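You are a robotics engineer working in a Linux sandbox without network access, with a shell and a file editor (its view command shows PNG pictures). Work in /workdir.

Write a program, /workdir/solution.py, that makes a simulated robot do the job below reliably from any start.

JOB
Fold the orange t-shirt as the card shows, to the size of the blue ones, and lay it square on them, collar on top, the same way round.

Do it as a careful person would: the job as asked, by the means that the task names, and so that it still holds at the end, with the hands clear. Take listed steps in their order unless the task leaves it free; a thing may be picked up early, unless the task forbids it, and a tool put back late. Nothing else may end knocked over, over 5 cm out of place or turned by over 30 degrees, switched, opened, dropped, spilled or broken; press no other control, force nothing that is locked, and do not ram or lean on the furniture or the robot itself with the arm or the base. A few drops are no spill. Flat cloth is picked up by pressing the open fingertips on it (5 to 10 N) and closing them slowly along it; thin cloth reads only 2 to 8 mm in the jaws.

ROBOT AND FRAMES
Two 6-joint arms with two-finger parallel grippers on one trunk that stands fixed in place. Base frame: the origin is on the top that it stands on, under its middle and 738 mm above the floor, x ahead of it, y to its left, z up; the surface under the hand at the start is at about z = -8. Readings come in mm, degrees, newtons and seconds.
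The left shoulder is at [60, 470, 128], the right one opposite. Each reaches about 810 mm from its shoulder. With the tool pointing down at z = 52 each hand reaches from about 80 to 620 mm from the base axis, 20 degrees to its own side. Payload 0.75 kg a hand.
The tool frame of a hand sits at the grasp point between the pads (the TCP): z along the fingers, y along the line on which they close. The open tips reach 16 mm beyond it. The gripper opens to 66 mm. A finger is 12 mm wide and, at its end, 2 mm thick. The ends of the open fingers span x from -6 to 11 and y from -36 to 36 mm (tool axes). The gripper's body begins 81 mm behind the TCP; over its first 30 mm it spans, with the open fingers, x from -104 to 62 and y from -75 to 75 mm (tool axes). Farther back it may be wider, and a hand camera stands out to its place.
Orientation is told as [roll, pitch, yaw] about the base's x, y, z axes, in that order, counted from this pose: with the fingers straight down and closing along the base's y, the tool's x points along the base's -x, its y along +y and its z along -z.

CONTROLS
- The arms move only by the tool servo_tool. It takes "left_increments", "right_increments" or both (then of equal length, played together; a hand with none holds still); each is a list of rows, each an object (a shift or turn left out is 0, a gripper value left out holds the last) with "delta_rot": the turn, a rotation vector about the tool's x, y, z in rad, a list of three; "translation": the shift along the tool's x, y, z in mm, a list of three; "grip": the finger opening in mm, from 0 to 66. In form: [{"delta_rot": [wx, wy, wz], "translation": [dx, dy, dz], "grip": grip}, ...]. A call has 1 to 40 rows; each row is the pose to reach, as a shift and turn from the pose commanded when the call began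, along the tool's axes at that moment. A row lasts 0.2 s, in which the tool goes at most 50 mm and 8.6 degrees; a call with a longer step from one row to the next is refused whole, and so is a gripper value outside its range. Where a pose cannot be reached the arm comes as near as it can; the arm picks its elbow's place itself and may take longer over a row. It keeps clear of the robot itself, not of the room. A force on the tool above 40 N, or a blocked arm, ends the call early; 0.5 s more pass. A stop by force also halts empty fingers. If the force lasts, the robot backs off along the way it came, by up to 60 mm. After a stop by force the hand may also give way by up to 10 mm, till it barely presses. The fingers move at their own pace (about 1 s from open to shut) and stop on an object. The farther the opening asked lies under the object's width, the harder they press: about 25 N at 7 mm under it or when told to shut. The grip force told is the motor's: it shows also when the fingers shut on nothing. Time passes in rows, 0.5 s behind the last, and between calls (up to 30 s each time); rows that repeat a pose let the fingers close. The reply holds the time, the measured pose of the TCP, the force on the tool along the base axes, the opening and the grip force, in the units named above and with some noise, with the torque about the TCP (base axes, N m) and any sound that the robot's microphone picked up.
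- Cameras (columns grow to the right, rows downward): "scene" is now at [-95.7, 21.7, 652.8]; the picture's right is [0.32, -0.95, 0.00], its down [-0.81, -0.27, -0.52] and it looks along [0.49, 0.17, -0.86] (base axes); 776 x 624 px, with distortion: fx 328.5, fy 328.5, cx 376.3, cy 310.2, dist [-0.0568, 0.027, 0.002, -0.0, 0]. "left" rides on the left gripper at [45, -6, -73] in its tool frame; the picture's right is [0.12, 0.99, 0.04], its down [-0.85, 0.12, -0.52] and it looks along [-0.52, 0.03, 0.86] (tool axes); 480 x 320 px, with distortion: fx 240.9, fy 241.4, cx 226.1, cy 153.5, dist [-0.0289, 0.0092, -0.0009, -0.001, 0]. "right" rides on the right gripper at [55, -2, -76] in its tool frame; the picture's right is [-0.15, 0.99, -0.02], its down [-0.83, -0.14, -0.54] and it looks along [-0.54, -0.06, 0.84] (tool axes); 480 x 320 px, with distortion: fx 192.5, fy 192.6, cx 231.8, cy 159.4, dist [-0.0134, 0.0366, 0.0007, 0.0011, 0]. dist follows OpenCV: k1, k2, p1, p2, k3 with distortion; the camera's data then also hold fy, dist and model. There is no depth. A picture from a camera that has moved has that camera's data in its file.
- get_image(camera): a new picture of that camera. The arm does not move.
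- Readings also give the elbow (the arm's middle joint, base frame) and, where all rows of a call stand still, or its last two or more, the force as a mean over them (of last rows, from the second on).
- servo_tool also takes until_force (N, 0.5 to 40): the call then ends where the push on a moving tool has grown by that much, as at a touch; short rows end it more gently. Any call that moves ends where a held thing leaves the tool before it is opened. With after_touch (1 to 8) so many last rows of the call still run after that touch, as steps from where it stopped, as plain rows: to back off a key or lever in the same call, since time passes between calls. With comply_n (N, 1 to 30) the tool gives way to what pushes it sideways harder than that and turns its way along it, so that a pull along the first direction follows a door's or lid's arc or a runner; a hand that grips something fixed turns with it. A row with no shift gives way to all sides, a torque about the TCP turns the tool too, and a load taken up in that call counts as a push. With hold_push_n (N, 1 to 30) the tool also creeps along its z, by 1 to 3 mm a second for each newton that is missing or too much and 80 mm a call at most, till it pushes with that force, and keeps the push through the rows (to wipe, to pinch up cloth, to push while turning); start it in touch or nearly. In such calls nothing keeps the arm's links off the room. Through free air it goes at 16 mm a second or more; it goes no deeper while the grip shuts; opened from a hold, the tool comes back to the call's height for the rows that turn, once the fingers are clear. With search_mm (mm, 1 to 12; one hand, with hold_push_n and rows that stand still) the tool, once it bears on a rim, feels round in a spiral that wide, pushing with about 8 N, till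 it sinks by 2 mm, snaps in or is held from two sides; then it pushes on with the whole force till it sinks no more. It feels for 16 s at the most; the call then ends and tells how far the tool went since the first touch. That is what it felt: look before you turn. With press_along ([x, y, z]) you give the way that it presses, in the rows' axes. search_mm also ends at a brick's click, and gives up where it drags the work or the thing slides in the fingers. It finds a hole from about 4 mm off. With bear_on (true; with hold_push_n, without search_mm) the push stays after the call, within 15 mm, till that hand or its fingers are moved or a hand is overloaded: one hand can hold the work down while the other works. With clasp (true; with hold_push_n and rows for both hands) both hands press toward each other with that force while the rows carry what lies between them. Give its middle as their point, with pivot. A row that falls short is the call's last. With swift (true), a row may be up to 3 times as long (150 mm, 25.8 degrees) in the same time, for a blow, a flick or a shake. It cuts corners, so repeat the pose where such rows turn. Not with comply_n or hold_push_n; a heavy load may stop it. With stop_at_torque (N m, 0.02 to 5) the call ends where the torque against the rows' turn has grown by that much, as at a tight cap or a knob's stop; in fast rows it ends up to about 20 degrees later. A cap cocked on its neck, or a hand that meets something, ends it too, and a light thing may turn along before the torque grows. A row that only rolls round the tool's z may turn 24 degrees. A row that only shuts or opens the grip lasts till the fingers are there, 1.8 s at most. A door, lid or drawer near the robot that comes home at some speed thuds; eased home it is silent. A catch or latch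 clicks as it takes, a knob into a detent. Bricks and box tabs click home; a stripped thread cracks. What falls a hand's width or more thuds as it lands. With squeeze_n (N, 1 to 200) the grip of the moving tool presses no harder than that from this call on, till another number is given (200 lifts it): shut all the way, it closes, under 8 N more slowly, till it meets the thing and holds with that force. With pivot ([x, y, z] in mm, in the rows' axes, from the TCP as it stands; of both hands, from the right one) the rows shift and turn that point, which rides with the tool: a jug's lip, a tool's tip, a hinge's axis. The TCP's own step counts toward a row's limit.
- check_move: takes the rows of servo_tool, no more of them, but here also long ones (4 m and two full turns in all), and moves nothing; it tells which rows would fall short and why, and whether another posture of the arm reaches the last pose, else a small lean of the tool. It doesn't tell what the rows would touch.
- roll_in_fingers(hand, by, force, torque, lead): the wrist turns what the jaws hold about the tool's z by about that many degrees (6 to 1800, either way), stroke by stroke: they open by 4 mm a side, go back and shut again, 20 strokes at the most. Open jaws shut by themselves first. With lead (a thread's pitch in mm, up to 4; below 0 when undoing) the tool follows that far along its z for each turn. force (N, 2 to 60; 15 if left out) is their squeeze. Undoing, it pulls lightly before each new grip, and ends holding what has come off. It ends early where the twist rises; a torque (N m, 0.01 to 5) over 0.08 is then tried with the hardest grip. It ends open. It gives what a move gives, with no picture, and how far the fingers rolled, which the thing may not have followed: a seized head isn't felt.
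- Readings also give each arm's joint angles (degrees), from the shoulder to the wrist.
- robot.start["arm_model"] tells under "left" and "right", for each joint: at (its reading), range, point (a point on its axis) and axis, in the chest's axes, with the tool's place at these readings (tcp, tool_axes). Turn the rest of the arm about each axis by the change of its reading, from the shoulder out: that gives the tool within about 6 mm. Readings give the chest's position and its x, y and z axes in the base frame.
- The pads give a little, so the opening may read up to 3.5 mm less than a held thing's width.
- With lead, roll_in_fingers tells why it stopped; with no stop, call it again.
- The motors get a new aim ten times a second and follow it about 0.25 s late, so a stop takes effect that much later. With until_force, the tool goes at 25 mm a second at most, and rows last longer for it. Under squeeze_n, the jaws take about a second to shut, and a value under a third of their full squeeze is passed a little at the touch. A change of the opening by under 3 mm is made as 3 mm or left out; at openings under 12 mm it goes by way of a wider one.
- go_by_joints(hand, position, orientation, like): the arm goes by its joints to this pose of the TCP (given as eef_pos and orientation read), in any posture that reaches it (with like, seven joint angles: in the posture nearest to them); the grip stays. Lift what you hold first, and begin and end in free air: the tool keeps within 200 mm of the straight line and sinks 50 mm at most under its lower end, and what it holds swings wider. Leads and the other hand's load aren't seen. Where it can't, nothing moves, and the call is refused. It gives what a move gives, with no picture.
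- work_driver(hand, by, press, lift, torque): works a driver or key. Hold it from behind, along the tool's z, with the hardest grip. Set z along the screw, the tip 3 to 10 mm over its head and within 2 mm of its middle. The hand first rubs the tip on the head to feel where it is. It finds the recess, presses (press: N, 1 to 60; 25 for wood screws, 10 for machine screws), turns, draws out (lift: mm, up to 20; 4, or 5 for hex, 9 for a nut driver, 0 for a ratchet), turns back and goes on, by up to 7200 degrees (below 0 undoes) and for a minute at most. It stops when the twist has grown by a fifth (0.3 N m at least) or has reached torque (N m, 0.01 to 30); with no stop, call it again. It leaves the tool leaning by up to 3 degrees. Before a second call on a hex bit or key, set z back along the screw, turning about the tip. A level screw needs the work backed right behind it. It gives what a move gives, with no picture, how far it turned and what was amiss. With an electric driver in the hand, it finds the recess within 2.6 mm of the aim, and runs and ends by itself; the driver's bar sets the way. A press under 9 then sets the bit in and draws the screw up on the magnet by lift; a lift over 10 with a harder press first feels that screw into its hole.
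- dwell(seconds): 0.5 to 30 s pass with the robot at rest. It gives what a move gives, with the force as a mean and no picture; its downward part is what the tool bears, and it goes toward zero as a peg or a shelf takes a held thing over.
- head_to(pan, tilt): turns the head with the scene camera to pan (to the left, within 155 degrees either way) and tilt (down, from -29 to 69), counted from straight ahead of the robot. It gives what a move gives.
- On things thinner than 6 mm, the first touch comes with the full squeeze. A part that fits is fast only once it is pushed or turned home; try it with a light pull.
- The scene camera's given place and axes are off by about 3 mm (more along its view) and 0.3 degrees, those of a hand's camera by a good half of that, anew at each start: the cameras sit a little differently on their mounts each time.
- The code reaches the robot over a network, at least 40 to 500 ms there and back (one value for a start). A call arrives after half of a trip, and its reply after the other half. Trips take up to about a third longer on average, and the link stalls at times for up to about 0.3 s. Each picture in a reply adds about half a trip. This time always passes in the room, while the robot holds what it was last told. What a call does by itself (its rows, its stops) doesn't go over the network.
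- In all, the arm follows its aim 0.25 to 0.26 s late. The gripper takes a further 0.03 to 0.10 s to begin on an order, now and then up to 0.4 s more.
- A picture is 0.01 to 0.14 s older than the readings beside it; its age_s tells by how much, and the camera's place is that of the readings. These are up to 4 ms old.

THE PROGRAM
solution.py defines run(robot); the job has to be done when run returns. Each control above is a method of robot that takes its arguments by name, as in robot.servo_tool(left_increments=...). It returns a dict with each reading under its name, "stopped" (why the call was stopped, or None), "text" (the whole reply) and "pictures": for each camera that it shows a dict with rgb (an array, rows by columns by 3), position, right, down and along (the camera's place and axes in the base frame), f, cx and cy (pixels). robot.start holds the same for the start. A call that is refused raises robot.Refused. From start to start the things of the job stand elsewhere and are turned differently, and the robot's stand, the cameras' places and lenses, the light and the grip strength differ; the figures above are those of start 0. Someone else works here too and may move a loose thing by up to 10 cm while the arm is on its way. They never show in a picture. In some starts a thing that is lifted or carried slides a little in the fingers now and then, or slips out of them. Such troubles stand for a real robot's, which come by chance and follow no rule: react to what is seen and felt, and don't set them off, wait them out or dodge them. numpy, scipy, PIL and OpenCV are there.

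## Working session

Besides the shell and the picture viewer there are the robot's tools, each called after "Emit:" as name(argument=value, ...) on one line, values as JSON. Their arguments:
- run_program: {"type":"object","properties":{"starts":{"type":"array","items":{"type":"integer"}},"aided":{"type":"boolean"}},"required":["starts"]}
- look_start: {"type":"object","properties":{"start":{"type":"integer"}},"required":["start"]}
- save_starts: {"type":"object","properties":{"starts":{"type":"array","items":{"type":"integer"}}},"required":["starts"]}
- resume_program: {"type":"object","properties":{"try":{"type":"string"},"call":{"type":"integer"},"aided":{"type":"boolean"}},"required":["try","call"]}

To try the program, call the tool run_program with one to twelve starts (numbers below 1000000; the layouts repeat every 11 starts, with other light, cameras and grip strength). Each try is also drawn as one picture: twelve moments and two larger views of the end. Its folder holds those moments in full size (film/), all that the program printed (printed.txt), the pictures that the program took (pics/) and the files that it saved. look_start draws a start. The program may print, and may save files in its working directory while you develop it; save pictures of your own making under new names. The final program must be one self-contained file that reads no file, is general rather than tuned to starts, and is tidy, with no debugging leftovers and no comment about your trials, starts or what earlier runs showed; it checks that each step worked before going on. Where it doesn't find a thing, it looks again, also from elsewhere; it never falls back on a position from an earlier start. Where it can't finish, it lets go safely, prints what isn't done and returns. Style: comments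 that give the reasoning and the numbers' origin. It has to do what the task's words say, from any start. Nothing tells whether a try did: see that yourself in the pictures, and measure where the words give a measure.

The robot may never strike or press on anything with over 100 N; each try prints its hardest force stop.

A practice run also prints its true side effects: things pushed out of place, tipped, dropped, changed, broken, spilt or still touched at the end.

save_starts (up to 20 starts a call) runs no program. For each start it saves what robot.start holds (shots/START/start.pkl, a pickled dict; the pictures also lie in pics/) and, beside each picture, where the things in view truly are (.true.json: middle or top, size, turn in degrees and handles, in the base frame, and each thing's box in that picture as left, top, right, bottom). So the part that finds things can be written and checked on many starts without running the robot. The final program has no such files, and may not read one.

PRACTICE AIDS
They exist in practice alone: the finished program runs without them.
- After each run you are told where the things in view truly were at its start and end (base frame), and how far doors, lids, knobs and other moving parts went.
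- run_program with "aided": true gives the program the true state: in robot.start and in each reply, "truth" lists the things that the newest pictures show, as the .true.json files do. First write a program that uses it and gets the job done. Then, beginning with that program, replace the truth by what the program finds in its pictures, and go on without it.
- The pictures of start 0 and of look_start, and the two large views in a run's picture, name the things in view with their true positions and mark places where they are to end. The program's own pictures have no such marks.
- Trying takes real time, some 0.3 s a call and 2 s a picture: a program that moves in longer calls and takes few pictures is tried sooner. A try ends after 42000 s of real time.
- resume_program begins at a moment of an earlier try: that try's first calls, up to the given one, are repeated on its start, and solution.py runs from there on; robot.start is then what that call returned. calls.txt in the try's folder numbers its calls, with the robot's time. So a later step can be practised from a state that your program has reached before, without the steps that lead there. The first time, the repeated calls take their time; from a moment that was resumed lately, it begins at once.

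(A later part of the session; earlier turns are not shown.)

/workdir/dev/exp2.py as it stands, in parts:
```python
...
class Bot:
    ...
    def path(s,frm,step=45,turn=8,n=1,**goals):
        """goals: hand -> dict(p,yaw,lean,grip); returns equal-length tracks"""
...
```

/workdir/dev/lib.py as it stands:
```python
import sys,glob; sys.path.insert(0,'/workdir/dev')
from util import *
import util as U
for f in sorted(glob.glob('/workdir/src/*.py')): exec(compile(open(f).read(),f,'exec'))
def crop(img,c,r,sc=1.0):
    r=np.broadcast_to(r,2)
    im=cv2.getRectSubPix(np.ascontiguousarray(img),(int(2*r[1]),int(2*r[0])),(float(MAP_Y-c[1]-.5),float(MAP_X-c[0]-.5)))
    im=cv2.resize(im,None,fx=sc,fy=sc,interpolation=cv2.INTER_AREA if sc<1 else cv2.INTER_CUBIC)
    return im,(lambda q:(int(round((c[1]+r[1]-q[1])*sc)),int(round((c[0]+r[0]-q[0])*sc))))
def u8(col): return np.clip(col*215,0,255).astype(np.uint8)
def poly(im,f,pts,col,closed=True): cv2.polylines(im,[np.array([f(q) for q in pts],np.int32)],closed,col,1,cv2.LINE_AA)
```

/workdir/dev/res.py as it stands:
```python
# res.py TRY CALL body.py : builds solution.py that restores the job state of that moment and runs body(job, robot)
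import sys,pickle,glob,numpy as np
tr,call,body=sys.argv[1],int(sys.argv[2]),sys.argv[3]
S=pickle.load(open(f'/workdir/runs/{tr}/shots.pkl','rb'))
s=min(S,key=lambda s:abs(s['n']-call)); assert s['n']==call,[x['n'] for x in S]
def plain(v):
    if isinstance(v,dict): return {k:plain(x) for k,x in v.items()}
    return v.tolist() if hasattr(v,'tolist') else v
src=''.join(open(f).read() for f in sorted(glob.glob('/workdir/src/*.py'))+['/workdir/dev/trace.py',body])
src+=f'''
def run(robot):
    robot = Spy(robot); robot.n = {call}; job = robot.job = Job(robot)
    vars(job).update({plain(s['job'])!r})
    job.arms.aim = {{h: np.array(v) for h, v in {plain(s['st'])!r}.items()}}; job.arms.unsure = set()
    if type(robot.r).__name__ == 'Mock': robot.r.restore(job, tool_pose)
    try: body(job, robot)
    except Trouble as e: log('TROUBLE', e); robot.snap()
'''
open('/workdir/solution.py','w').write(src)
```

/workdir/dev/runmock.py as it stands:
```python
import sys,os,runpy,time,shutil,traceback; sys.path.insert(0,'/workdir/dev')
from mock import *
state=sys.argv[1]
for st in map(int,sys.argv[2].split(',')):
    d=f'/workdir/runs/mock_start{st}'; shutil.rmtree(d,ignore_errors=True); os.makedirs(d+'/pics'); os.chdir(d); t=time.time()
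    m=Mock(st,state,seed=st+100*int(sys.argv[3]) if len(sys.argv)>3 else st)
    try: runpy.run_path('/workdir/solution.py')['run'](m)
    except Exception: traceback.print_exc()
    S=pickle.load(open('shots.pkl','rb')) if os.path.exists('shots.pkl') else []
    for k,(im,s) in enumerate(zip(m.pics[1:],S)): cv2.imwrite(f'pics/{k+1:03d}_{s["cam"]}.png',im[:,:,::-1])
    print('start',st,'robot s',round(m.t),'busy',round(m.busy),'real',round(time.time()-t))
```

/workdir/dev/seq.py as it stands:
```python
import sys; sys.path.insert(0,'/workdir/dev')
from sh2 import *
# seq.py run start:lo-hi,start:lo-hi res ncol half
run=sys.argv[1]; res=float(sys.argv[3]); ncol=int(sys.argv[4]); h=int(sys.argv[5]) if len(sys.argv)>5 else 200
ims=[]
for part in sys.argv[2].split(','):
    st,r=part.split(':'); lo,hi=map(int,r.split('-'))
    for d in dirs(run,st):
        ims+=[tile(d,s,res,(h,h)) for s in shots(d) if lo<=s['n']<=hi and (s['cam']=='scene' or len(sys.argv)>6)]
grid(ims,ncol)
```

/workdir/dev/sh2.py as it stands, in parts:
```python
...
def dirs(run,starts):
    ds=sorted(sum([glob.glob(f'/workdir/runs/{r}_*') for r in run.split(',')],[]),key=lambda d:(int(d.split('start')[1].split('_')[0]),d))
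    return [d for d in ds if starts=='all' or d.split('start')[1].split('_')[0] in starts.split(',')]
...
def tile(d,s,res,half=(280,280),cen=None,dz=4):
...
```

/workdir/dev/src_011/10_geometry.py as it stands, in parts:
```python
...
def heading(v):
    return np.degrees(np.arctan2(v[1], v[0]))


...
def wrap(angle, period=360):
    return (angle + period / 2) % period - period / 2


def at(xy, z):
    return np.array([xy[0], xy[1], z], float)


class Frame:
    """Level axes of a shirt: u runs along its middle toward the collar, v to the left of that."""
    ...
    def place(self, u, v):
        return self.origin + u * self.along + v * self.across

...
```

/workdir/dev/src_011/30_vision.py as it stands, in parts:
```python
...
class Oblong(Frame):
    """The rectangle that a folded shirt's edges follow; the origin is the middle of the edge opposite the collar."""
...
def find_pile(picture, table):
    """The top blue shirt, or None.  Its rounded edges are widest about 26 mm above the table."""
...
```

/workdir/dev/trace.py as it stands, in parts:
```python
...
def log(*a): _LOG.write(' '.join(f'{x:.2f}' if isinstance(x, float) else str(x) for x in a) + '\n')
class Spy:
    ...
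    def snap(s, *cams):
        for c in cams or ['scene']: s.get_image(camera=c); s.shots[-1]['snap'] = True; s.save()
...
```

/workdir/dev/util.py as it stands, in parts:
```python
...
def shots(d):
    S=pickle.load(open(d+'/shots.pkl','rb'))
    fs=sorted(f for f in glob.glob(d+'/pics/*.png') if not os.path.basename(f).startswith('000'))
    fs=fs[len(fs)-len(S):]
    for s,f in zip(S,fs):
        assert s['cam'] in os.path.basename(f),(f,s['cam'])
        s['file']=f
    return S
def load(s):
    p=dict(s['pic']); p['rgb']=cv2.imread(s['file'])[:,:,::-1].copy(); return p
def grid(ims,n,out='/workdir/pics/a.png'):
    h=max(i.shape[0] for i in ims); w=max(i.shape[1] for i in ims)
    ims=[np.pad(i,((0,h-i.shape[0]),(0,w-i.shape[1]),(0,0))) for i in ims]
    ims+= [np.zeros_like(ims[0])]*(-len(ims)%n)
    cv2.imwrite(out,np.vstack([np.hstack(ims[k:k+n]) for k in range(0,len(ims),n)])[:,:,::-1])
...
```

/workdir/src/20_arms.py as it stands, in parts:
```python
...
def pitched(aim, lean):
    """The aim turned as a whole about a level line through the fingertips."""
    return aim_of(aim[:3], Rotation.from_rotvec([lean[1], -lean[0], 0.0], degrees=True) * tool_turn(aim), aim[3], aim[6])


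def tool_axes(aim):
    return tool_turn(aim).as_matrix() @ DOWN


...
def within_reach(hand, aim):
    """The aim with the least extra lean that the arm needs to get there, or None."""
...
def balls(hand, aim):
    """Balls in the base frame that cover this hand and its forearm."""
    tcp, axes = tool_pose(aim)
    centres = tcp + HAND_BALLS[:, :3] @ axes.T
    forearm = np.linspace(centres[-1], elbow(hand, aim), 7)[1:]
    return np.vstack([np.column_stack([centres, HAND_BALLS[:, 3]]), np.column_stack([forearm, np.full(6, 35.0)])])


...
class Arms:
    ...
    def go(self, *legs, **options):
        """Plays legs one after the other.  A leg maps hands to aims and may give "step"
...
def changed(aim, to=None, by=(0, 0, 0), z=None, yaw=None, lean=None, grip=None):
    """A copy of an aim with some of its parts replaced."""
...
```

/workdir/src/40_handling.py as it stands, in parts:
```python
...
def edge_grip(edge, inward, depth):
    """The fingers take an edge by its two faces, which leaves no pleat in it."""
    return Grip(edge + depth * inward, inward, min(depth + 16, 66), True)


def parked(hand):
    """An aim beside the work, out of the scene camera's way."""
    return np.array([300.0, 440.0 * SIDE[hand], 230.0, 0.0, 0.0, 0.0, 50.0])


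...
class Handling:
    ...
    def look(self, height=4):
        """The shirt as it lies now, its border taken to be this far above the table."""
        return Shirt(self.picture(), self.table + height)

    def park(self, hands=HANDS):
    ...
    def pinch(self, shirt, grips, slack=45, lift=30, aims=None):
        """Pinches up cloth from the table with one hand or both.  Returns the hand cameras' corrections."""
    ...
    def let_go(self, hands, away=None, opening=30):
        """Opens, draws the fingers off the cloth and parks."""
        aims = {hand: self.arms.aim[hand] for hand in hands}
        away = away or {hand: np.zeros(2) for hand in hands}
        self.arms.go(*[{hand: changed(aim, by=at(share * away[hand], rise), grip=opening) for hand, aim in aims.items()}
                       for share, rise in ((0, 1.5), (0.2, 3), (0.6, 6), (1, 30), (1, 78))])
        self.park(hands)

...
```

```bash
cd /workdir && cut -c1-250 runs/020_start6/log.txt; python3 dev/seq.py 020 6:118-140 1.0 4 190 all
```

```text
118 t=None r=1 get_i body [[208, -34, 22], [222, 25, 12], [291, 59, 4], [348, 20, 0], [222, -1, 17]] open 0.25 top 43.0
packet [396.1   5.1] 192.34 206.97 -177.00 pile [404.6 399.3] 179.59 212.65 -176.43
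119 t=206.5 r=5 servo body.pinch.hover | l [383.4 6.7 33.9 -86.6 -5.2 -7.3 55. ] g0 F[-3 3 2]
120 t=209.5 r=42 servo body.pinch | l [362.2 4.6 -1.9 -86.4 -4.8 -8.1 9.5] g17 F[ 4 -5 4]
121 t=None r=45 get_i body [[209, -34, 20], [222, 24, 10], [293, 58, 5], [347, 22, -2], [225, -2, 14]] open 0.23 top 43.0
122 t=211.0 r=65 servo body | l [350.8 7.5 79.9 -87.2 -15. -8. 8.9] g19 F[-9 9 -4]
123 t=None r=67 get_i body [[218, -30, 19], [235, 30, 11], [310, 56, 13], [341, 25, 71], [235, 4, 16]] open 0.19 top 114.0
124 t=215.4 r=127 servo body | l [268.5 390.2 240.4 -86.5 -0.6 0.2 8.8] g19 F[ 7 -3 2]
125 t=None r=130 get_i body [[253, 310, 38], [260, 384, 37], [266, 445, 160], [265, 408, 229], [205, 403, 116]] open 0.11 top 272.0
126 t=None r=133 get_i body
127 t=219.0 r=185 servo body | l [375.8 399.2 49.9 -86.2 -36. -2. 8.6] g18 F[-10 0 1]
128 t=None r=188 get_i body [[257, 310, 40], [262, 384, 36], [300, 459, 58], [364, 418, 42], [247, 422, 81]] open 0.19 top 100.0
129 t=221.1 r=211 servo body.let_go | l [419.3 400.8 116.3 -86.4 -37.2 -1.8 44.6] g0 F[ 1 -1 -7]
130 t=224.3 r=214 servo body.let_go.park | l [300.7 438.5 226.3 -0.7 -1. -0.1 50.6] g0 F[ 8 -1 5]
131 t=None r=215 get_i body [[256, 310, 39], [261, 384, 35], [298, 461, 57], [361, 418, 46], [243, 422, 77]] open 0.19 top 99.0
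```

View /workdir/pics/a.png

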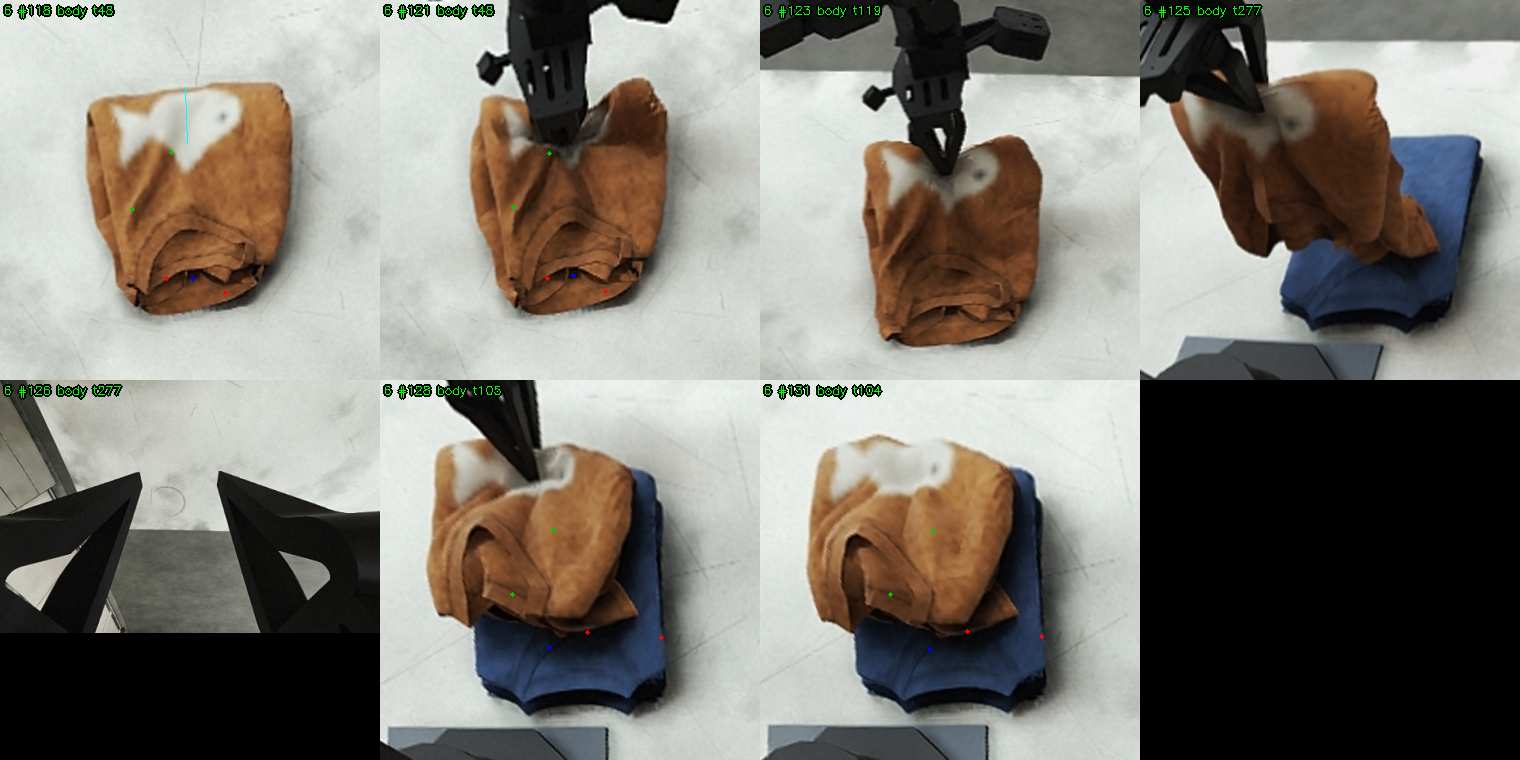

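```bash
cd /workdir && cat > dev/b4.py <<'EOF'
def body(job, robot):
    arms = job.arms; shirt = job.look(14); pile = job.pile = find_pile(shirt.picture, job.table)
    job.pinch_options = dict(squeeze_n=20)
    bias = np.array((2, 1.5)); job.correction = lambda hand, *a: bias
    packet = Oblong(shirt.points, [-1, 0]); h = 'left'
    job.pinch(shirt, {h: edge_grip(packet.place(packet.length / 2, -packet.width / 2), packet.across, 40)}, slack=0, lift=14)
    robot.snap('scene')
    base = changed(arms.aim[h], lean=0)
    turn = wrap(heading(pile.along) - heading(packet.along))
    def leg(frame, v, z, lean=0, turn=0, step=24):
        return {h: pitched(changed(base, to=at(frame.place(frame.length / 2, v - packet.width / 2) + bias, job.floor[h] + z), yaw=base[3] + turn), lean * frame.across), 'step': step}
    arms.go(leg(packet, 35, 60, 25), leg(pile, 200, 125, 45, turn))
    robot.snap('scene')
    arms.go(leg(pile, 100, 135, 45, turn))
    robot.snap('scene')
    arms.go(leg(pile, 55, 115, 45, turn), leg(pile, 32, 58, 45, turn))
    robot.snap('scene')
    job.let_go([h], away={h: -40 * pile.across}, opening=45)
    job.look(54)
EOF
python3 dev/res.py 019_start6 117 dev/b4.py && python3 dev/runmock.py down 6; cut -c1-200 runs/mock_start6/log.txt
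```

```text
start 6 robot s 17 busy 7 real 1
118 t=1.4 r=0 get_i body [[110, -150, -2], [110, 150, -2], [445, 228, -2], [445, -228, -2], [530, 0, -2]] open 0.5 top -2.0
119 t=3.6 r=0 servo body.pinch.hover | l [308.5 136. 38.8 0. 0. -5. 56. ] g0 F[0 0 4]
120 t=6.2 r=0 servo body.pinch | l [310.5 109.5 6.3 0. 0. -5. 4. ] g20 F[0 0 4]
121 t=6.4 r=0 get_i body [[110, -150, -2], [110, 150, -2], [445, 228, -2], [445, -228, -2], [530, 0, -2]] open 0.5 top 10.0
122 t=9.4 r=1 servo body | l [294.3 336.1 119.8 1. 0.8 -45. 4. ] g20 F[0 0 4]
123 t=9.6 r=1 get_i body [[208, 46, -2], [194, 230, -2], [387, 269, -2], [345, -7, -2], [394, 143, -2]] open 0.5 top 124.0
124 t=11.0 r=1 servo body | l [292.5 436.1 129.8 1. 0.8 -45. 4. ] g20 F[0 0 4]
125 t=11.2 r=1 get_i body [[231, 142, -2], [240, 293, 26], [362, 323, 36], [319, 93, -2], [363, 234, -2]] open 0.5 top 134.0
126 t=12.8 r=1 servo body | l [291.3 504.1 52.8 1. 0.8 -45. 4. ] g20 F[0 0 4]
127 t=13.0 r=1 get_i body [[234, 179, -2], [242, 308, 36], [353, 336, 36], [310, 133, -2], [354, 269, -2]] open 0.5 top 58.0
128 t=14.6 r=1 servo body.let_go | l [290.6 544.1 130.8 1. 0.8 -45. 45. ] g0 F[0 0 4]
129 t=16.4 r=1 servo body.let_go.park | l [300. 440. 230. -0. 0. 0. 50.] g0 F[0 0 4]
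130 t=16.6 r=1 get_i body [[234, 179, -2], [242, 308, 36], [353, 336, 36], [310, 133, -2], [354, 269, -2]] open 0.5 top 58.0
```

Emit:
resume_program(try="019_start6", call=117, aided=true)

```text
start 6: the program ran to its end; ended at 221 s after 13 calls; force stops 0; side effects: none; picture: runs/021_start6/film.png
truly, at the start (base frame, mm): orange t-shirt middle [270.0, 3.0, 24.0], its own corners (two of the hem, then the upper outer ends) [[277.0, 54.0, -3.0], [289.0, -11.0, -4.0], [312.0, -75.0, -3.0], [217.0, 57.0, -3.0]], the middle of its top edge [270.0, -54.0, 17.0], 20% lying open; folded blue t-shirt middle [293.0, 385.0, 25.0]; folded blue t-shirt middle [287.0, 390.0, 5.0]
truly, at the end (base frame, mm): orange t-shirt middle [342.0, 357.0, 49.0], its own corners (two of the hem, then the upper outer ends) [[249.0, 291.0, 50.0], [259.0, 372.0, 53.0], [330.0, 417.0, 62.0], [386.0, 355.0, 74.0]], the middle of its top edge [257.0, 364.0, 60.0], 20% lying open; folded blue t-shirt middle [293.0, 392.0, 28.0]; folded blue t-shirt middle [287.0, 391.0, 5.0]
```

```bash
cd /workdir && cut -c1-250 runs/021_start6/log.txt; python3 dev/seq.py 021 6:118-140 1.0 3 190 all
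```

```text
118 t=None r=1 get_i body [[208, -34, 22], [222, 25, 12], [291, 59, 4], [348, 20, 0], [222, -1, 17]] open 0.25 top 43.0
119 t=205.9 r=4 servo body.pinch.hover | l [265.6 83.8 37.3 2. -0.1 -4.3 55. ] g0 F[ 0 -2 3]
120 t=208.8 r=32 servo body.pinch | l [270.5 56. -0.4 2.2 -0. -4.7 5.9] g15 F[ 1 -1 3]
121 t=None r=35 get_i body [[211, -36, 24], [226, 19, 12], [295, 51, 1], [350, 16, 0], [226, -1, 20]] open 0.23 top 44.0
122 t=212.4 r=76 servo body | l [305.8 289.3 114.5 3.8 2.1 -44.3 5.2] g20 F[ 7 -3 -1]
123 t=None r=78 get_i body [[252, 269, 14], [270, 279, 75], [340, 286, 109], [373, 266, 39], [269, 266, 74]] open 0.15 top 134.0
124 t=214.2 r=98 servo body | l [296.5 386.6 124.7 4.1 2.1 -45. 5.2] g20 F[-4 -3 -4]
125 t=None r=101 get_i body [[246, 288, 54], [262, 350, 99], [333, 384, 120], [381, 333, 80], [261, 341, 99]] open 0.17 top 143.0
126 t=216.3 r=125 servo body | l [295.8 455.2 53.3 3.5 2.5 -45. 5.2] g20 F[2 0 5]
127 t=None r=127 get_i body [[245, 339, 86], [260, 415, 61], [333, 453, 56], [381, 391, 82], [256, 408, 69]] open 0.2 top 100.0
128 t=218.3 r=147 servo body.let_go | l [291.7 495.2 123. 3.9 1.7 -45.7 45.2] g0 F[ 1 0 -6]
129 t=220.9 r=157 servo body.let_go.park | l [298.4 440.3 224.3 -0.1 -0.9 0. 51.2] g0 F[-4 1 -6]
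130 t=None r=158 get_i body [[249, 291, 50], [259, 372, 53], [330, 417, 62], [386, 355, 74], [257, 364, 60]] open 0.2 top 83.0
```

View /workdir/pics/a.png

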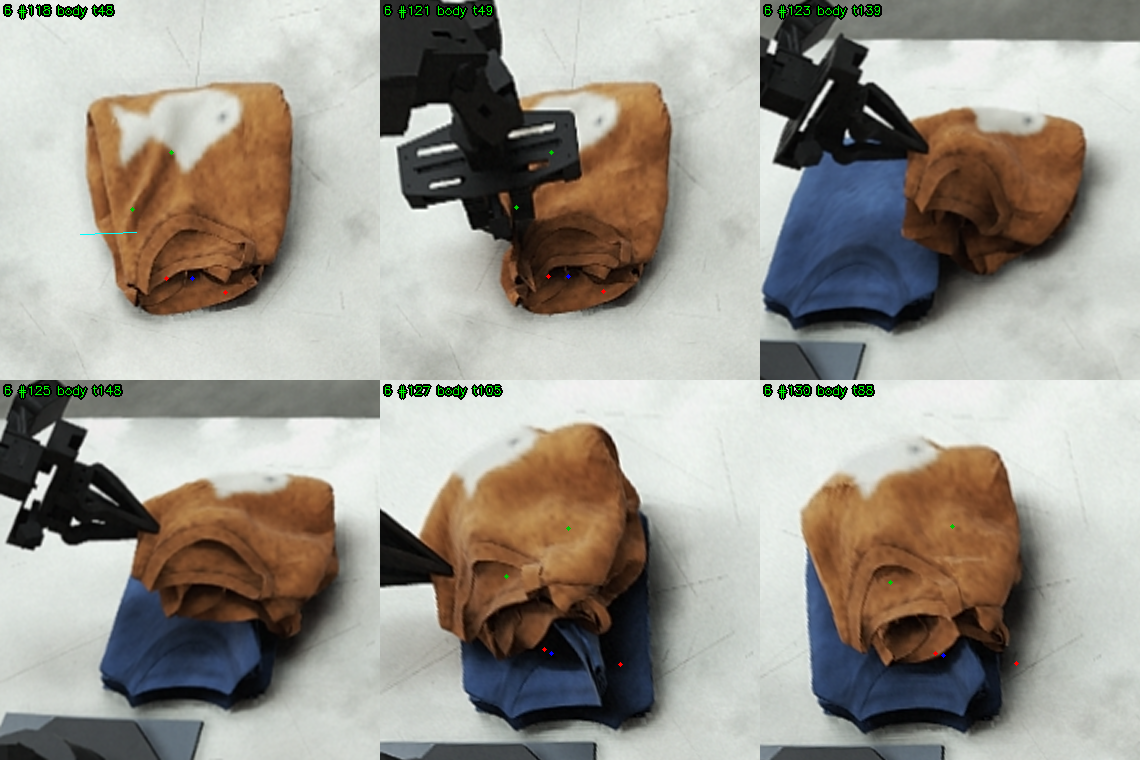

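```bash
cd /workdir && cat > dev/b4.py <<'EOF'
def body(job, robot):
    arms = job.arms; shirt = job.look(14); pile = job.pile = find_pile(shirt.picture, job.table)
    L, R = 'left', 'right'
    p = np.array([*(pile.middle + [0, -20]), job.floor[L], -90, 0, 0, 66.])
    q = np.array([304, 4, job.floor[R], 150, 0, 0, 66.])
    arms.go({L: changed(p, by=[0, 0, 70])})
    for z in (30, 22, 16):
        arms.go({L: changed(p, by=[0, 0, z]), 'step': 15})
    robot.snap()
    arms.go({L: changed(p, by=[0, -140, 16]), 'step': 20})
    robot.snap()
    arms.go({L: changed(p, by=[0, -140, 90]), 'step': 30}, {L: parked(L), R: changed(q, by=[0, 0, 90])}, {R: changed(q, by=[0, 0, 8]), 'step': 20})
    robot.snap()
    arms.go({R: changed(q, by=[0, 0, 8], yaw=60)})
    robot.snap()
    arms.go({R: changed(q, by=[0, 0, 8], yaw=-30)})
    robot.snap()
    job.park([R])
    job.look(14)
EOF
python3 dev/res.py 019_start6 117 dev/b4.py && python3 dev/runmock.py down 6; cut -c1-200 runs/mock_start6/log.txt | grep -v get_i
```

```text
start 6 robot s 23 busy 0 real 0
119 t=4.0 r=0 servo body | l [291.4 366.6 64.8 -90. 0. 0. 66. ] g0 F[0 0 4]
120 t=5.0 r=0 servo body | l [291.4 366.6 24.8 -90. 0. 0. 66. ] g0 F[0 0 4]
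121 t=5.6 r=0 servo body | l [291.4 366.6 16.8 -90. 0. 0. 66. ] g0 F[0 0 4]
122 t=6.2 r=0 servo body | l [291.4 366.6 10.8 -90. 0. 0. 66. ] g0 F[0 0 4]
124 t=8.2 r=0 servo body | l [291.4 226.6 10.8 -90. 0. 0. 66. ] g0 F[0 0 4]
126 t=14.2 r=0 servo body | l [300. 440. 230. -0. 0. 0. 50.] g0 F[0 0 4] | r [304. 4. 3.8 150. 0. 0. 66. ] g0 F[0 0 4]
128 t=17.0 r=0 servo body | r [304. 4. 3.8 60. 0. 0. 66. ] g0 F[0 0 4]
130 t=19.8 r=0 servo body | r [304. 4. 3.8 -30. 0. 0. 66. ] g0 F[0 0 4]
132 t=23.0 r=0 servo body.park | r [ 300. -440. 230. -0. 0. 0. 50.] g0 F[0 0 4]
```

Emit:
resume_program(try="019_start6", call=117, aided=true)

```text
start 6: the program ran to its end; ended at 227 s after 16 calls; force stops 0; side effects: cp pile was pushed out of place; picture: runs/022_start6/film.png
truly, at the start (base frame, mm): orange t-shirt middle [270.0, 3.0, 24.0], its own corners (two of the hem, then the upper outer ends) [[277.0, 54.0, -3.0], [289.0, -11.0, -4.0], [312.0, -75.0, -3.0], [217.0, 57.0, -3.0]], the middle of its top edge [270.0, -54.0, 17.0], 20% lying open; folded blue t-shirt middle [293.0, 385.0, 25.0]; folded blue t-shirt middle [287.0, 390.0, 5.0]
truly, at the end (base frame, mm): orange t-shirt middle [297.0, -6.0, 10.0], its own corners (two of the hem, then the upper outer ends) [[370.0, 71.0, 18.0], [384.0, 22.0, 12.0], [341.0, -45.0, 4.0], [269.0, -42.0, 0.0]], the middle of its top edge [378.0, 35.0, 19.0], 24% lying open; folded blue t-shirt middle [297.0, 257.0, 23.0]; folded blue t-shirt middle [289.0, 272.0, 4.0]
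```

```bash
cd /workdir && cut -c1-250 runs/022_start6/log.txt; cat > dev/wide.py <<'EOF'
import sys; sys.path.insert(0,'/workdir/dev')
from sh2 import *
# wide.py run start:lo-hi res ncol cx cy hx hy dz
run=sys.argv[1]; res=float(sys.argv[3]); ncol=int(sys.argv[4]); cx,cy,hx,hy,dz=map(float,sys.argv[5:10])
ims=[]
for part in sys.argv[2].split(','):
    st,r=part.split(':'); lo,hi=map(int,r.split('-'))
    for d in dirs(run,st):
        ims+=[tile(d,{**s,'snap':False},res,(hx,hy),(cx,cy),dz) for s in shots(d) if lo<=s['n']<=hi and s['cam']=='scene']
grid(ims,ncol)
EOF
python3 dev/wide.py 022 6:118-140 1.0 2 300 180 150 340 20
```

```text
118 t=None r=1 get_i body [[208, -34, 22], [222, 25, 12], [291, 59, 4], [348, 20, 0], [222, -1, 17]] open 0.25 top 43.0
119 t=206.1 r=4 servo body | l [297.7 374.3 64.4 -89.5 -0.3 0.2 64.6] g0 F[1 0 3]
120 t=207.3 r=6 servo body | l [298.5 373.9 25.7 -89.8 -0.1 0.2 64.6] g0 F[2 0 7]
121 t=208.2 r=9 servo body | l [298.6 373.7 18. -89.8 -0. 0.2 64.6] g0 F[2 1 8]
122 t=209.0 r=12 servo body | l [299.5 372.6 12.3 -89.9 0.2 0.1 64.6] g0 F[ 2 0 11]
123 t=None r=13 get_i body [[208, -34, 22], [222, 25, 12], [291, 59, 4], [348, 20, 0], [222, -1, 17]] open 0.25 top 43.0
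124 t=211.2 r=23 servo body | l [305.8 244.6 10.8 -88.9 0.4 0.6 64.7] g0 F[-3 12 14]
125 t=None r=25 get_i body [[208, -34, 22], [222, 25, 12], [291, 59, 4], [348, 20, 0], [222, -1, 17]] open 0.25 top 43.0
126 t=217.5 r=43 servo body | l [298.9 439.1 222.1 -0.5 -1.2 0.2 51.6] g0 F[ 0 -2 -6] | r [304.4 3.3 5. 149.8 0.1 -0.1 63.6] g0 F[2 3 9]
127 t=None r=46 get_i body [[210, -28, 25], [223, 25, 12], [291, 59, 4], [350, 20, -1], [222, 1, 14]] open 0.24 top 44.0
128 t=220.5 r=91 servo body | r [300.2 5.5 3.3 61.1 0.1 -0. 63.7] g0 F[-2 -2 6]
129 t=None r=94 get_i body [[235, 70, 22], [286, 80, 13], [347, 33, 4], [338, -38, -1], [271, 75, 21]] open 0.24 top 47.0
130 t=223.6 r=138 servo body | r [306.5 1.8 2.1 -29.2 0.2 -0.3 63.7] g0 F[4 4 8]
131 t=None r=141 get_i body [[371, 72, 18], [383, 23, 12], [342, -43, 4], [270, -42, -1], [377, 34, 25]] open 0.24 top 49.0
132 t=227.1 r=159 servo body.park | r [ 297.2 -438.7 221.9 -0.2 -1.3 0. 51.8] g0 F[ 1 1 -6]
133 t=None r=160 get_i body [[370, 71, 18], [384, 22, 12], [341, -45, 4], [269, -42, 0], [378, 35, 19]] open 0.24 top 48.0
```

View /workdir/pics/a.png

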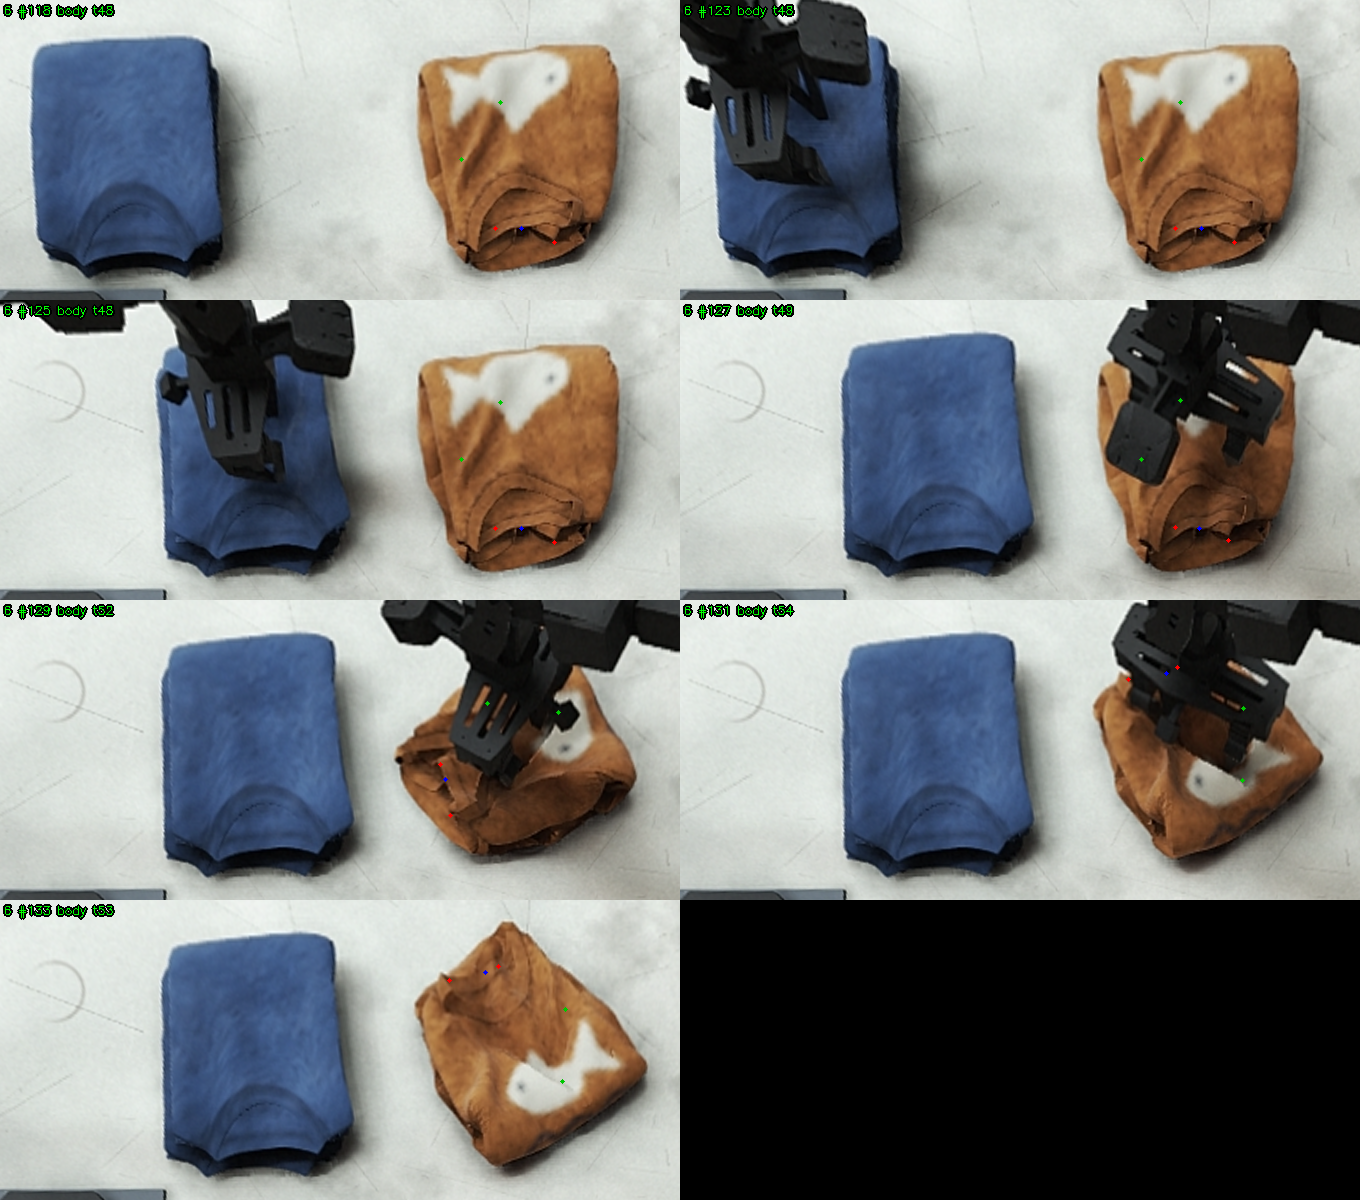

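```bash
cd /workdir && cat > dev/b4.py <<'EOF'
def body(job, robot):
    arms = job.arms; shirt = job.look(14); pile = job.pile = find_pile(shirt.picture, job.table)
    L, R = 'left', 'right'
    log('pile', pile.middle, heading(pile.along), pile.width, pile.length, robot.B)
    p = np.array([*pile.place(pile.length / 2, pile.width / 2 + 22), job.floor[L] + 5, -90, 0, 0, 66.])
    arms.go({L: changed(p, by=[0, 0, 80])}, {L: p, 'step': 30})
    arms.go({L: changed(p, by=[0, 137, 0]), 'step': 20})
    robot.snap()
    arms.go({L: changed(p, by=[0, 120, 0])}, {L: changed(p, by=[0, 120, 80])}, {L: parked(L), R: np.array([300, -150, 60, 90, 0, 60, 66.])})
    robot.snap('right')
    arms.go({R: np.array([230, -130, 40, 60, 40, 65, 66.])})
    robot.snap('right')
    job.park([R])
    job.look(14); log(robot.B)
EOF
python3 dev/res.py 022_start6 133 dev/b4.py && python3 dev/runmock.py down 6; cut -c1-200 runs/mock_start6/log.txt | grep -v get_i
python3 - <<'EOF'
import sys; sys.path.insert(0,'/workdir/dev')
from lib import *
for a in ([300, -150, 60, 90, 0, 60, 66.],[230, -130, 40, 60, 40, 65, 66.]):
    a=within_reach('right',np.array(a)); b=balls('right',a); print(a,(b[:,2]-b[:,3]).round())
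s=pickle.load(open('/workdir/shots/0/start.pkl','rb')); 
for j in s['arm_model']['left']['joints'] if 'joints' in s['arm_model']['left'] else s['arm_model']['left'].items(): print(j)
EOF
```

```text
start 6 robot s 15 busy 0 real 1
pile [291.4 386.6] -178.98 179.08 226.95 {'name': 'folded blue t-shirt', 'centre': [293.0, 385.0, 25.0], 'corners': [[208.0, 289.0, 32.0], [410.0, 321.0, 26.0], [405.0, 461.0, 26.0], [201.0, 475.0, 32
135 t=4.6 r=0 servo body | l [293.4 275.1 -0.2 -90. 0. 0. 66. ] g0 F[0 0 4]
136 t=6.4 r=0 servo body | l [293.4 412.1 -0.2 -90. 0. 0. 66. ] g0 F[0 0 4]
138 t=10.2 r=0 servo body | l [300. 440. 230. -0. 0. 0. 50.] g0 F[0 0 4] | r [ 300. -150. 60. 90. -6. 52. 66.] g0 F[0 0 4]
140 t=12.0 r=0 servo body | r [ 230. -130. 40. 60. 21.2 27.4 66. ] g0 F[0 0 4]
142 t=14.8 r=0 servo body.park | r [ 300. -440. 230. -0. -0. 0. 50.] g0 F[0 0 4]
{'name': 'folded blue t-shirt', 'centre': [293.0, 385.0, 25.0], 'corners': [[208.0, 289.0, 32.0], [410.0, 321.0, 26.0], [405.0, 461.0, 26.0], [201.0, 475.0, 32.0]], 'top_z': 36.0, 'box': [94, 231, 214
[ 300. -150.   60.   90.   -6.   52.   66.] [ 60.  64.  80.  87.  99. 102. 109.  58. 145. 166. 121. 152. 194. 232. 269. 307. 344. 382.]
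[ 230.  -130.    40.    60.    21.2   27.4   66. ] [ 49.  45.  81.  76. 113. 108. 106.  69. 143. 156. 137. 178. 218. 253. 289. 324. 360. 395.]
('at', [35.79, -12.14, 0.0, 79.47, -0.01, 113.45, 35.72])
('range', [[-175.0, 175.0], [-104.0, 70.0], [0.0, 0.0], [2.0, 178.0], [-175.0, 175.0], [-105.0, 126.0], [-175.0, 175.0]])
('point', [[60.0, 470.0, -48.0], [60.0, 470.0, 0.0], [60.0, 470.0, 0.0], [56.0, 472.9, 305.8], [205.7, 364.9, 382.9], [280.6, 311.0, 421.5], [279.4, 311.8, 316.7]])
('axis', [[0.0, 0.0, -1.0], [0.5848, 0.8112, 0.0], [0.0, 0.0, 0.0], [0.5848, 0.8112, 0.0], [-0.7485, 0.5396, -0.3854], [0.5848, 0.8112, 0.0001], [0.011, -0.0081, 0.9999]])
('slides', [False, False, False, False, False, False, False])
('tcp', [278.5, 312.6, 221.8])
('tool_axes', [[-0.9999, 0.0002, 0.0102], [0.0003, 1.0, 0.0081], [-0.0102, 0.0081, -0.9999]])
```

```bash
cd /workdir && sed -i 's/np.array(\[300, -150, 60, 90, 0, 60, 66.\])/np.array([330, -160, 30, -80, -5, 45, 66.])/; /230, -130/d' dev/b4.py && python3 - <<'EOF'
s=open('/workdir/dev/b4.py').read().replace("    robot.snap('right')\n    robot.snap('right')\n","    robot.snap('right')\n")
open('/workdir/dev/b4.py','w').write(s)
import sys; sys.path.insert(0,'/workdir/dev')
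from lib import *
for a in ([330, -160, 30, -80, -5, 45, 66.],):
    a=within_reach('right',np.array(a)); b=balls('right',a); print(a,(b[:,2]-b[:,3]).round(), tool_axes(a)@[-.54,0,.84])
for a in ([330, -160, 45, 90, -5, 45, 66.],):
    a=within_reach('right',np.array(a)); b=balls('right',a); print(a,(b[:,2]-b[:,3]).round(), tool_axes(a)@[-.54,0,.84])
EOF
```

```text
[ 330. -160.   30.  -80.   -5.   45.   66.] [ 33.  35.  58.  62.  83.  83.  88. 112.  60.  31. 107. 142. 184. 222. 259. 296. 334. 371.] [ 0.   0.2 -1. ]
[ 330. -160.   45.   90.   -5.   45.   66.] [ 47.  51.  72.  78.  96.  98. 104.  56. 139. 157. 122. 157. 198. 233. 269. 304. 340. 376.] [-0.   1.  -0.2]
```

```bash
cd /workdir && sed -i 's/\[330, -160, 30, -80, -5, 45, 66.\]/[330, -150, 18, 90, -5, 45, 66.]/' dev/b4.py && python3 dev/res.py 022_start6 133 dev/b4.py
```

```text
(no output)
```

Emit:
resume_program(try="022_start6", call=133, aided=true)

```text
start 6: the program ran to its end; ended at 243 s after 8 calls; force stops 0; side effects: none; picture: runs/023_start6/film.png
truly, at the start (base frame, mm): orange t-shirt middle [270.0, 3.0, 24.0], its own corners (two of the hem, then the upper outer ends) [[277.0, 54.0, -3.0], [289.0, -11.0, -4.0], [312.0, -75.0, -3.0], [217.0, 57.0, -3.0]], the middle of its top edge [270.0, -54.0, 17.0], 20% lying open; folded blue t-shirt middle [293.0, 385.0, 25.0]; folded blue t-shirt middle [287.0, 390.0, 5.0]
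truly, at the end (base frame, mm): orange t-shirt middle [297.0, -6.0, 10.0], its own corners (two of the hem, then the upper outer ends) [[370.0, 71.0, 18.0], [384.0, 22.0, 12.0], [341.0, -45.0, 4.0], [269.0, -42.0, 0.0]], the middle of its top edge [378.0, 35.0, 19.0], 24% lying open; folded blue t-shirt middle [299.0, 372.0, 23.0]; folded blue t-shirt middle [291.0, 386.0, 4.0]
```

```bash
cd /workdir && cut -c1-330 runs/023_start6/log.txt; python3 dev/wide.py 023 6:134-150 1.0 2 300 180 150 340 20; python3 - <<'EOF'
import cv2,glob
a=cv2.imread('/workdir/pics/a.png'); b=cv2.imread(sorted(glob.glob('/workdir/runs/023_start6/pics/*right.png'))[-1])
b=cv2.resize(b[30:230,20:460],None,fx=1.5,fy=1.5,interpolation=cv2.INTER_CUBIC); a[300:600,680:680+660]=b; cv2.imwrite('/workdir/pics/a.png',a)
EOF
```

```text
134 t=None r=1 get_i body [[370, 71, 18], [384, 22, 12], [341, -45, 4], [269, -42, 0], [378, 35, 19]] open 0.24 top 48.0
pile [302.2 265.5] -175.94 175.41 210.25 {'name': 'folded blue t-shirt', 'centre': [297.0, 257.0, 23.0], 'corners': [[189.0, 186.0, 18.0], [413.0, 198.0, 20.0], [403.0, 331.0, 26.0], [206.0, 344.0, 32.0]], 'top_z': 37.0}
135 t=231.3 r=5 servo body | l [308.4 157.8 -1.5 -89.6 -0.2 0.4 64.6] g0 F[ 1 -2 3]
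136 t=233.3 r=12 servo body | l [308. 288.6 -4.6 -90.8 -0.6 0.3 64.6] g0 F[ 7 -8 0]
137 t=None r=13 get_i body [[370, 71, 18], [384, 22, 12], [341, -45, 4], [269, -42, 0], [378, 35, 19]] open 0.24 top 48.0
138 t=237.9 r=22 servo body | l [298.8 438.8 221.2 -0.3 -1.4 0.3 49. ] g0 F[ 0 -2 -6] | r [ 322.9 -155. 13.8 89.8 -6. 44.5 66. ] g0 F[-8 -5 4]
139 t=None r=23 get_i body
140 t=242.4 r=26 servo body.park | r [ 298.7 -438.5 222. 0.2 -1.7 -0. 49. ] g0 F[ 1 1 -6]
141 t=None r=27 get_i body [[370, 71, 18], [384, 22, 12], [341, -45, 4], [269, -42, 0], [378, 35, 19]] open 0.24 top 48.0
{'name': 'folded blue t-shirt', 'centre': [299.0, 372.0, 23.0], 'corners': [[191.0, 301.0, 18.0], [414.0, 310.0, 20.0], [410.0, 444.0, 27.0], [207.0, 458.0, 32.0]], 'top_z': 37.0}
```

View /workdir/pics/a.png

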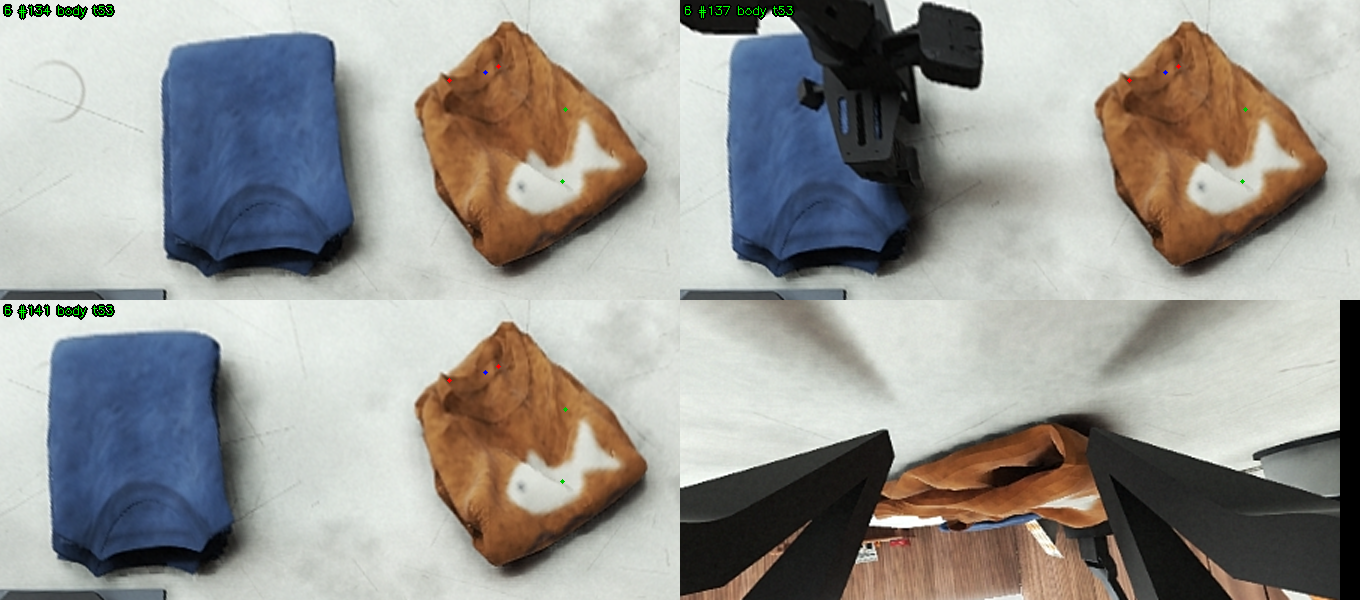

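```bash
cd /workdir && cat > dev/b4.py <<'EOF'
def body(job, robot):
    arms = job.arms; R = 'right'
    f = Frame([234, -50], [.85, .52])
    def pat(u, v, rows=3):
        a = np.array([*f.place(u, v), job.floor[R], heading(f.along), 0, 0, 48.])
        return [{R: changed(a, by=[0, 0, 65])}, {R: changed(a, by=[0, 0, 4]), 'step': 30}, {'rows': rows}, {R: changed(a, by=[0, 0, 65])}]
    arms.go({R: np.array([250, -90, 100, 30, 0, 0, 48])}, *pat(10, -45), *pat(10, 45))
    robot.snap(); log(robot.T)
    arms.go(*pat(165, 40), *pat(165, -40), *pat(100, -40), *pat(100, 40))
    arms.go({R: np.array([330, -150, 90, 90, -5, 45, 66.])}, {R: np.array([330, -150, 18, 90, -5, 45, 66.])})
    robot.snap('right')
    job.park([R])
    job.look(14); log(robot.T)
EOF
python3 dev/res.py 023_start6 141 dev/b4.py && python3 dev/runmock.py down 6; cut -c1-200 runs/mock_start6/log.txt | grep "TROUBLE\|GAP"
```

```text
start 6 robot s 23 busy 0 real 0
```

Emit:
resume_program(try="023_start6", call=141, aided=true)

```text
start 6: the program ran to its end; ended at 266 s after 8 calls; force stops 0; side effects: none; picture: runs/024_start6/film.png
truly, at the start (base frame, mm): orange t-shirt middle [270.0, 3.0, 24.0], its own corners (two of the hem, then the upper outer ends) [[277.0, 54.0, -3.0], [289.0, -11.0, -4.0], [312.0, -75.0, -3.0], [217.0, 57.0, -3.0]], the middle of its top edge [270.0, -54.0, 17.0], 20% lying open; folded blue t-shirt middle [293.0, 385.0, 25.0]; folded blue t-shirt middle [287.0, 390.0, 5.0]
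truly, at the end (base frame, mm): orange t-shirt middle [296.0, -6.0, 8.0], its own corners (two of the hem, then the upper outer ends) [[369.0, 77.0, 10.0], [384.0, 24.0, 6.0], [341.0, -43.0, 5.0], [270.0, -42.0, 0.0]], the middle of its top edge [374.0, 40.0, 8.0], 26% lying open; folded blue t-shirt middle [299.0, 372.0, 23.0]; folded blue t-shirt middle [291.0, 386.0, 4.0]
```

```bash
cd /workdir && cut -c1-430 runs/024_start6/log.txt; python3 dev/wide.py 024 6:142-160 0.7 3 300 0 150 160 20; python3 - <<'EOF'
import cv2,glob,numpy as np
a=cv2.imread('/workdir/pics/a.png')
for k,r in enumerate(('023','024')):
    b=cv2.imread(sorted(glob.glob(f'/workdir/runs/{r}_start6/pics/*right.png'))[-1])
    b=cv2.resize(b[90:197,130:350][::-1,::-1],None,fx=2,fy=2,interpolation=cv2.INTER_CUBIC); a[214*k:214*k+214,-440:]=b
cv2.imwrite('/workdir/pics/a.png',a)
EOF
```

```text
142 t=248.7 r=38 servo body | r [216. -11.8 40.2 31.7 -0.9 -2.5 47.9] g0 F[ 0 1 -6]
143 t=None r=40 get_i body [[370, 72, 18], [384, 22, 12], [341, -45, 4], [269, -42, 0], [376, 36, 18]] open 0.25 top 37.0
{'name': 'orange t-shirt', 'centre': [295.0, -7.0, 9.0], 'corners': [[284.0, -128.0, 1.0], [433.0, 16.0, 7.0], [346.0, 105.0, 14.0], [180.0, 18.0, 1.0]], 'top_z': 37.0, 'own_corners': [[370.0, 72.0, 18.0], [384.0, 22.0, 12.0], [341.0, -45.0, 4.0], [269.0, -42.0, 0.0]], 'lies_open': 0.25, 'neck': [376.0, 36.0, 18.0]}
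144 t=257.6 r=109 servo body | r [295.3 38.2 3.7 31.7 1. 2.2 47.8] g0 F[ 0 -1 13]
145 t=258.6 r=119 servo body | r [292.2 31.4 33.9 31.6 0.5 1. 47.9] g0 F[ 0 0 -7]
146 t=261.4 r=125 servo body | r [ 328.2 -152. 18.9 90.5 -5.5 44.5 65.9] g0 F[2 2 5]
147 t=None r=126 get_i body
148 t=265.5 r=129 servo body.park | r [ 297. -439.4 221.7 0.4 -1.6 0.2 49.9] g0 F[ 0 -1 -8]
149 t=None r=130 get_i body [[369, 77, 10], [384, 24, 6], [341, -43, 5], [270, -42, 0], [374, 40, 8]] open 0.26 top 34.0
{'name': 'orange t-shirt', 'centre': [296.0, -6.0, 8.0], 'corners': [[285.0, -128.0, 2.0], [435.0, 14.0, 5.0], [353.0, 109.0, 7.0], [181.0, 26.0, 10.0]], 'top_z': 34.0, 'own_corners': [[369.0, 77.0, 10.0], [384.0, 24.0, 6.0], [341.0, -43.0, 5.0], [270.0, -42.0, 0.0]], 'lies_open': 0.26, 'neck': [374.0, 40.0, 8.0]}
```

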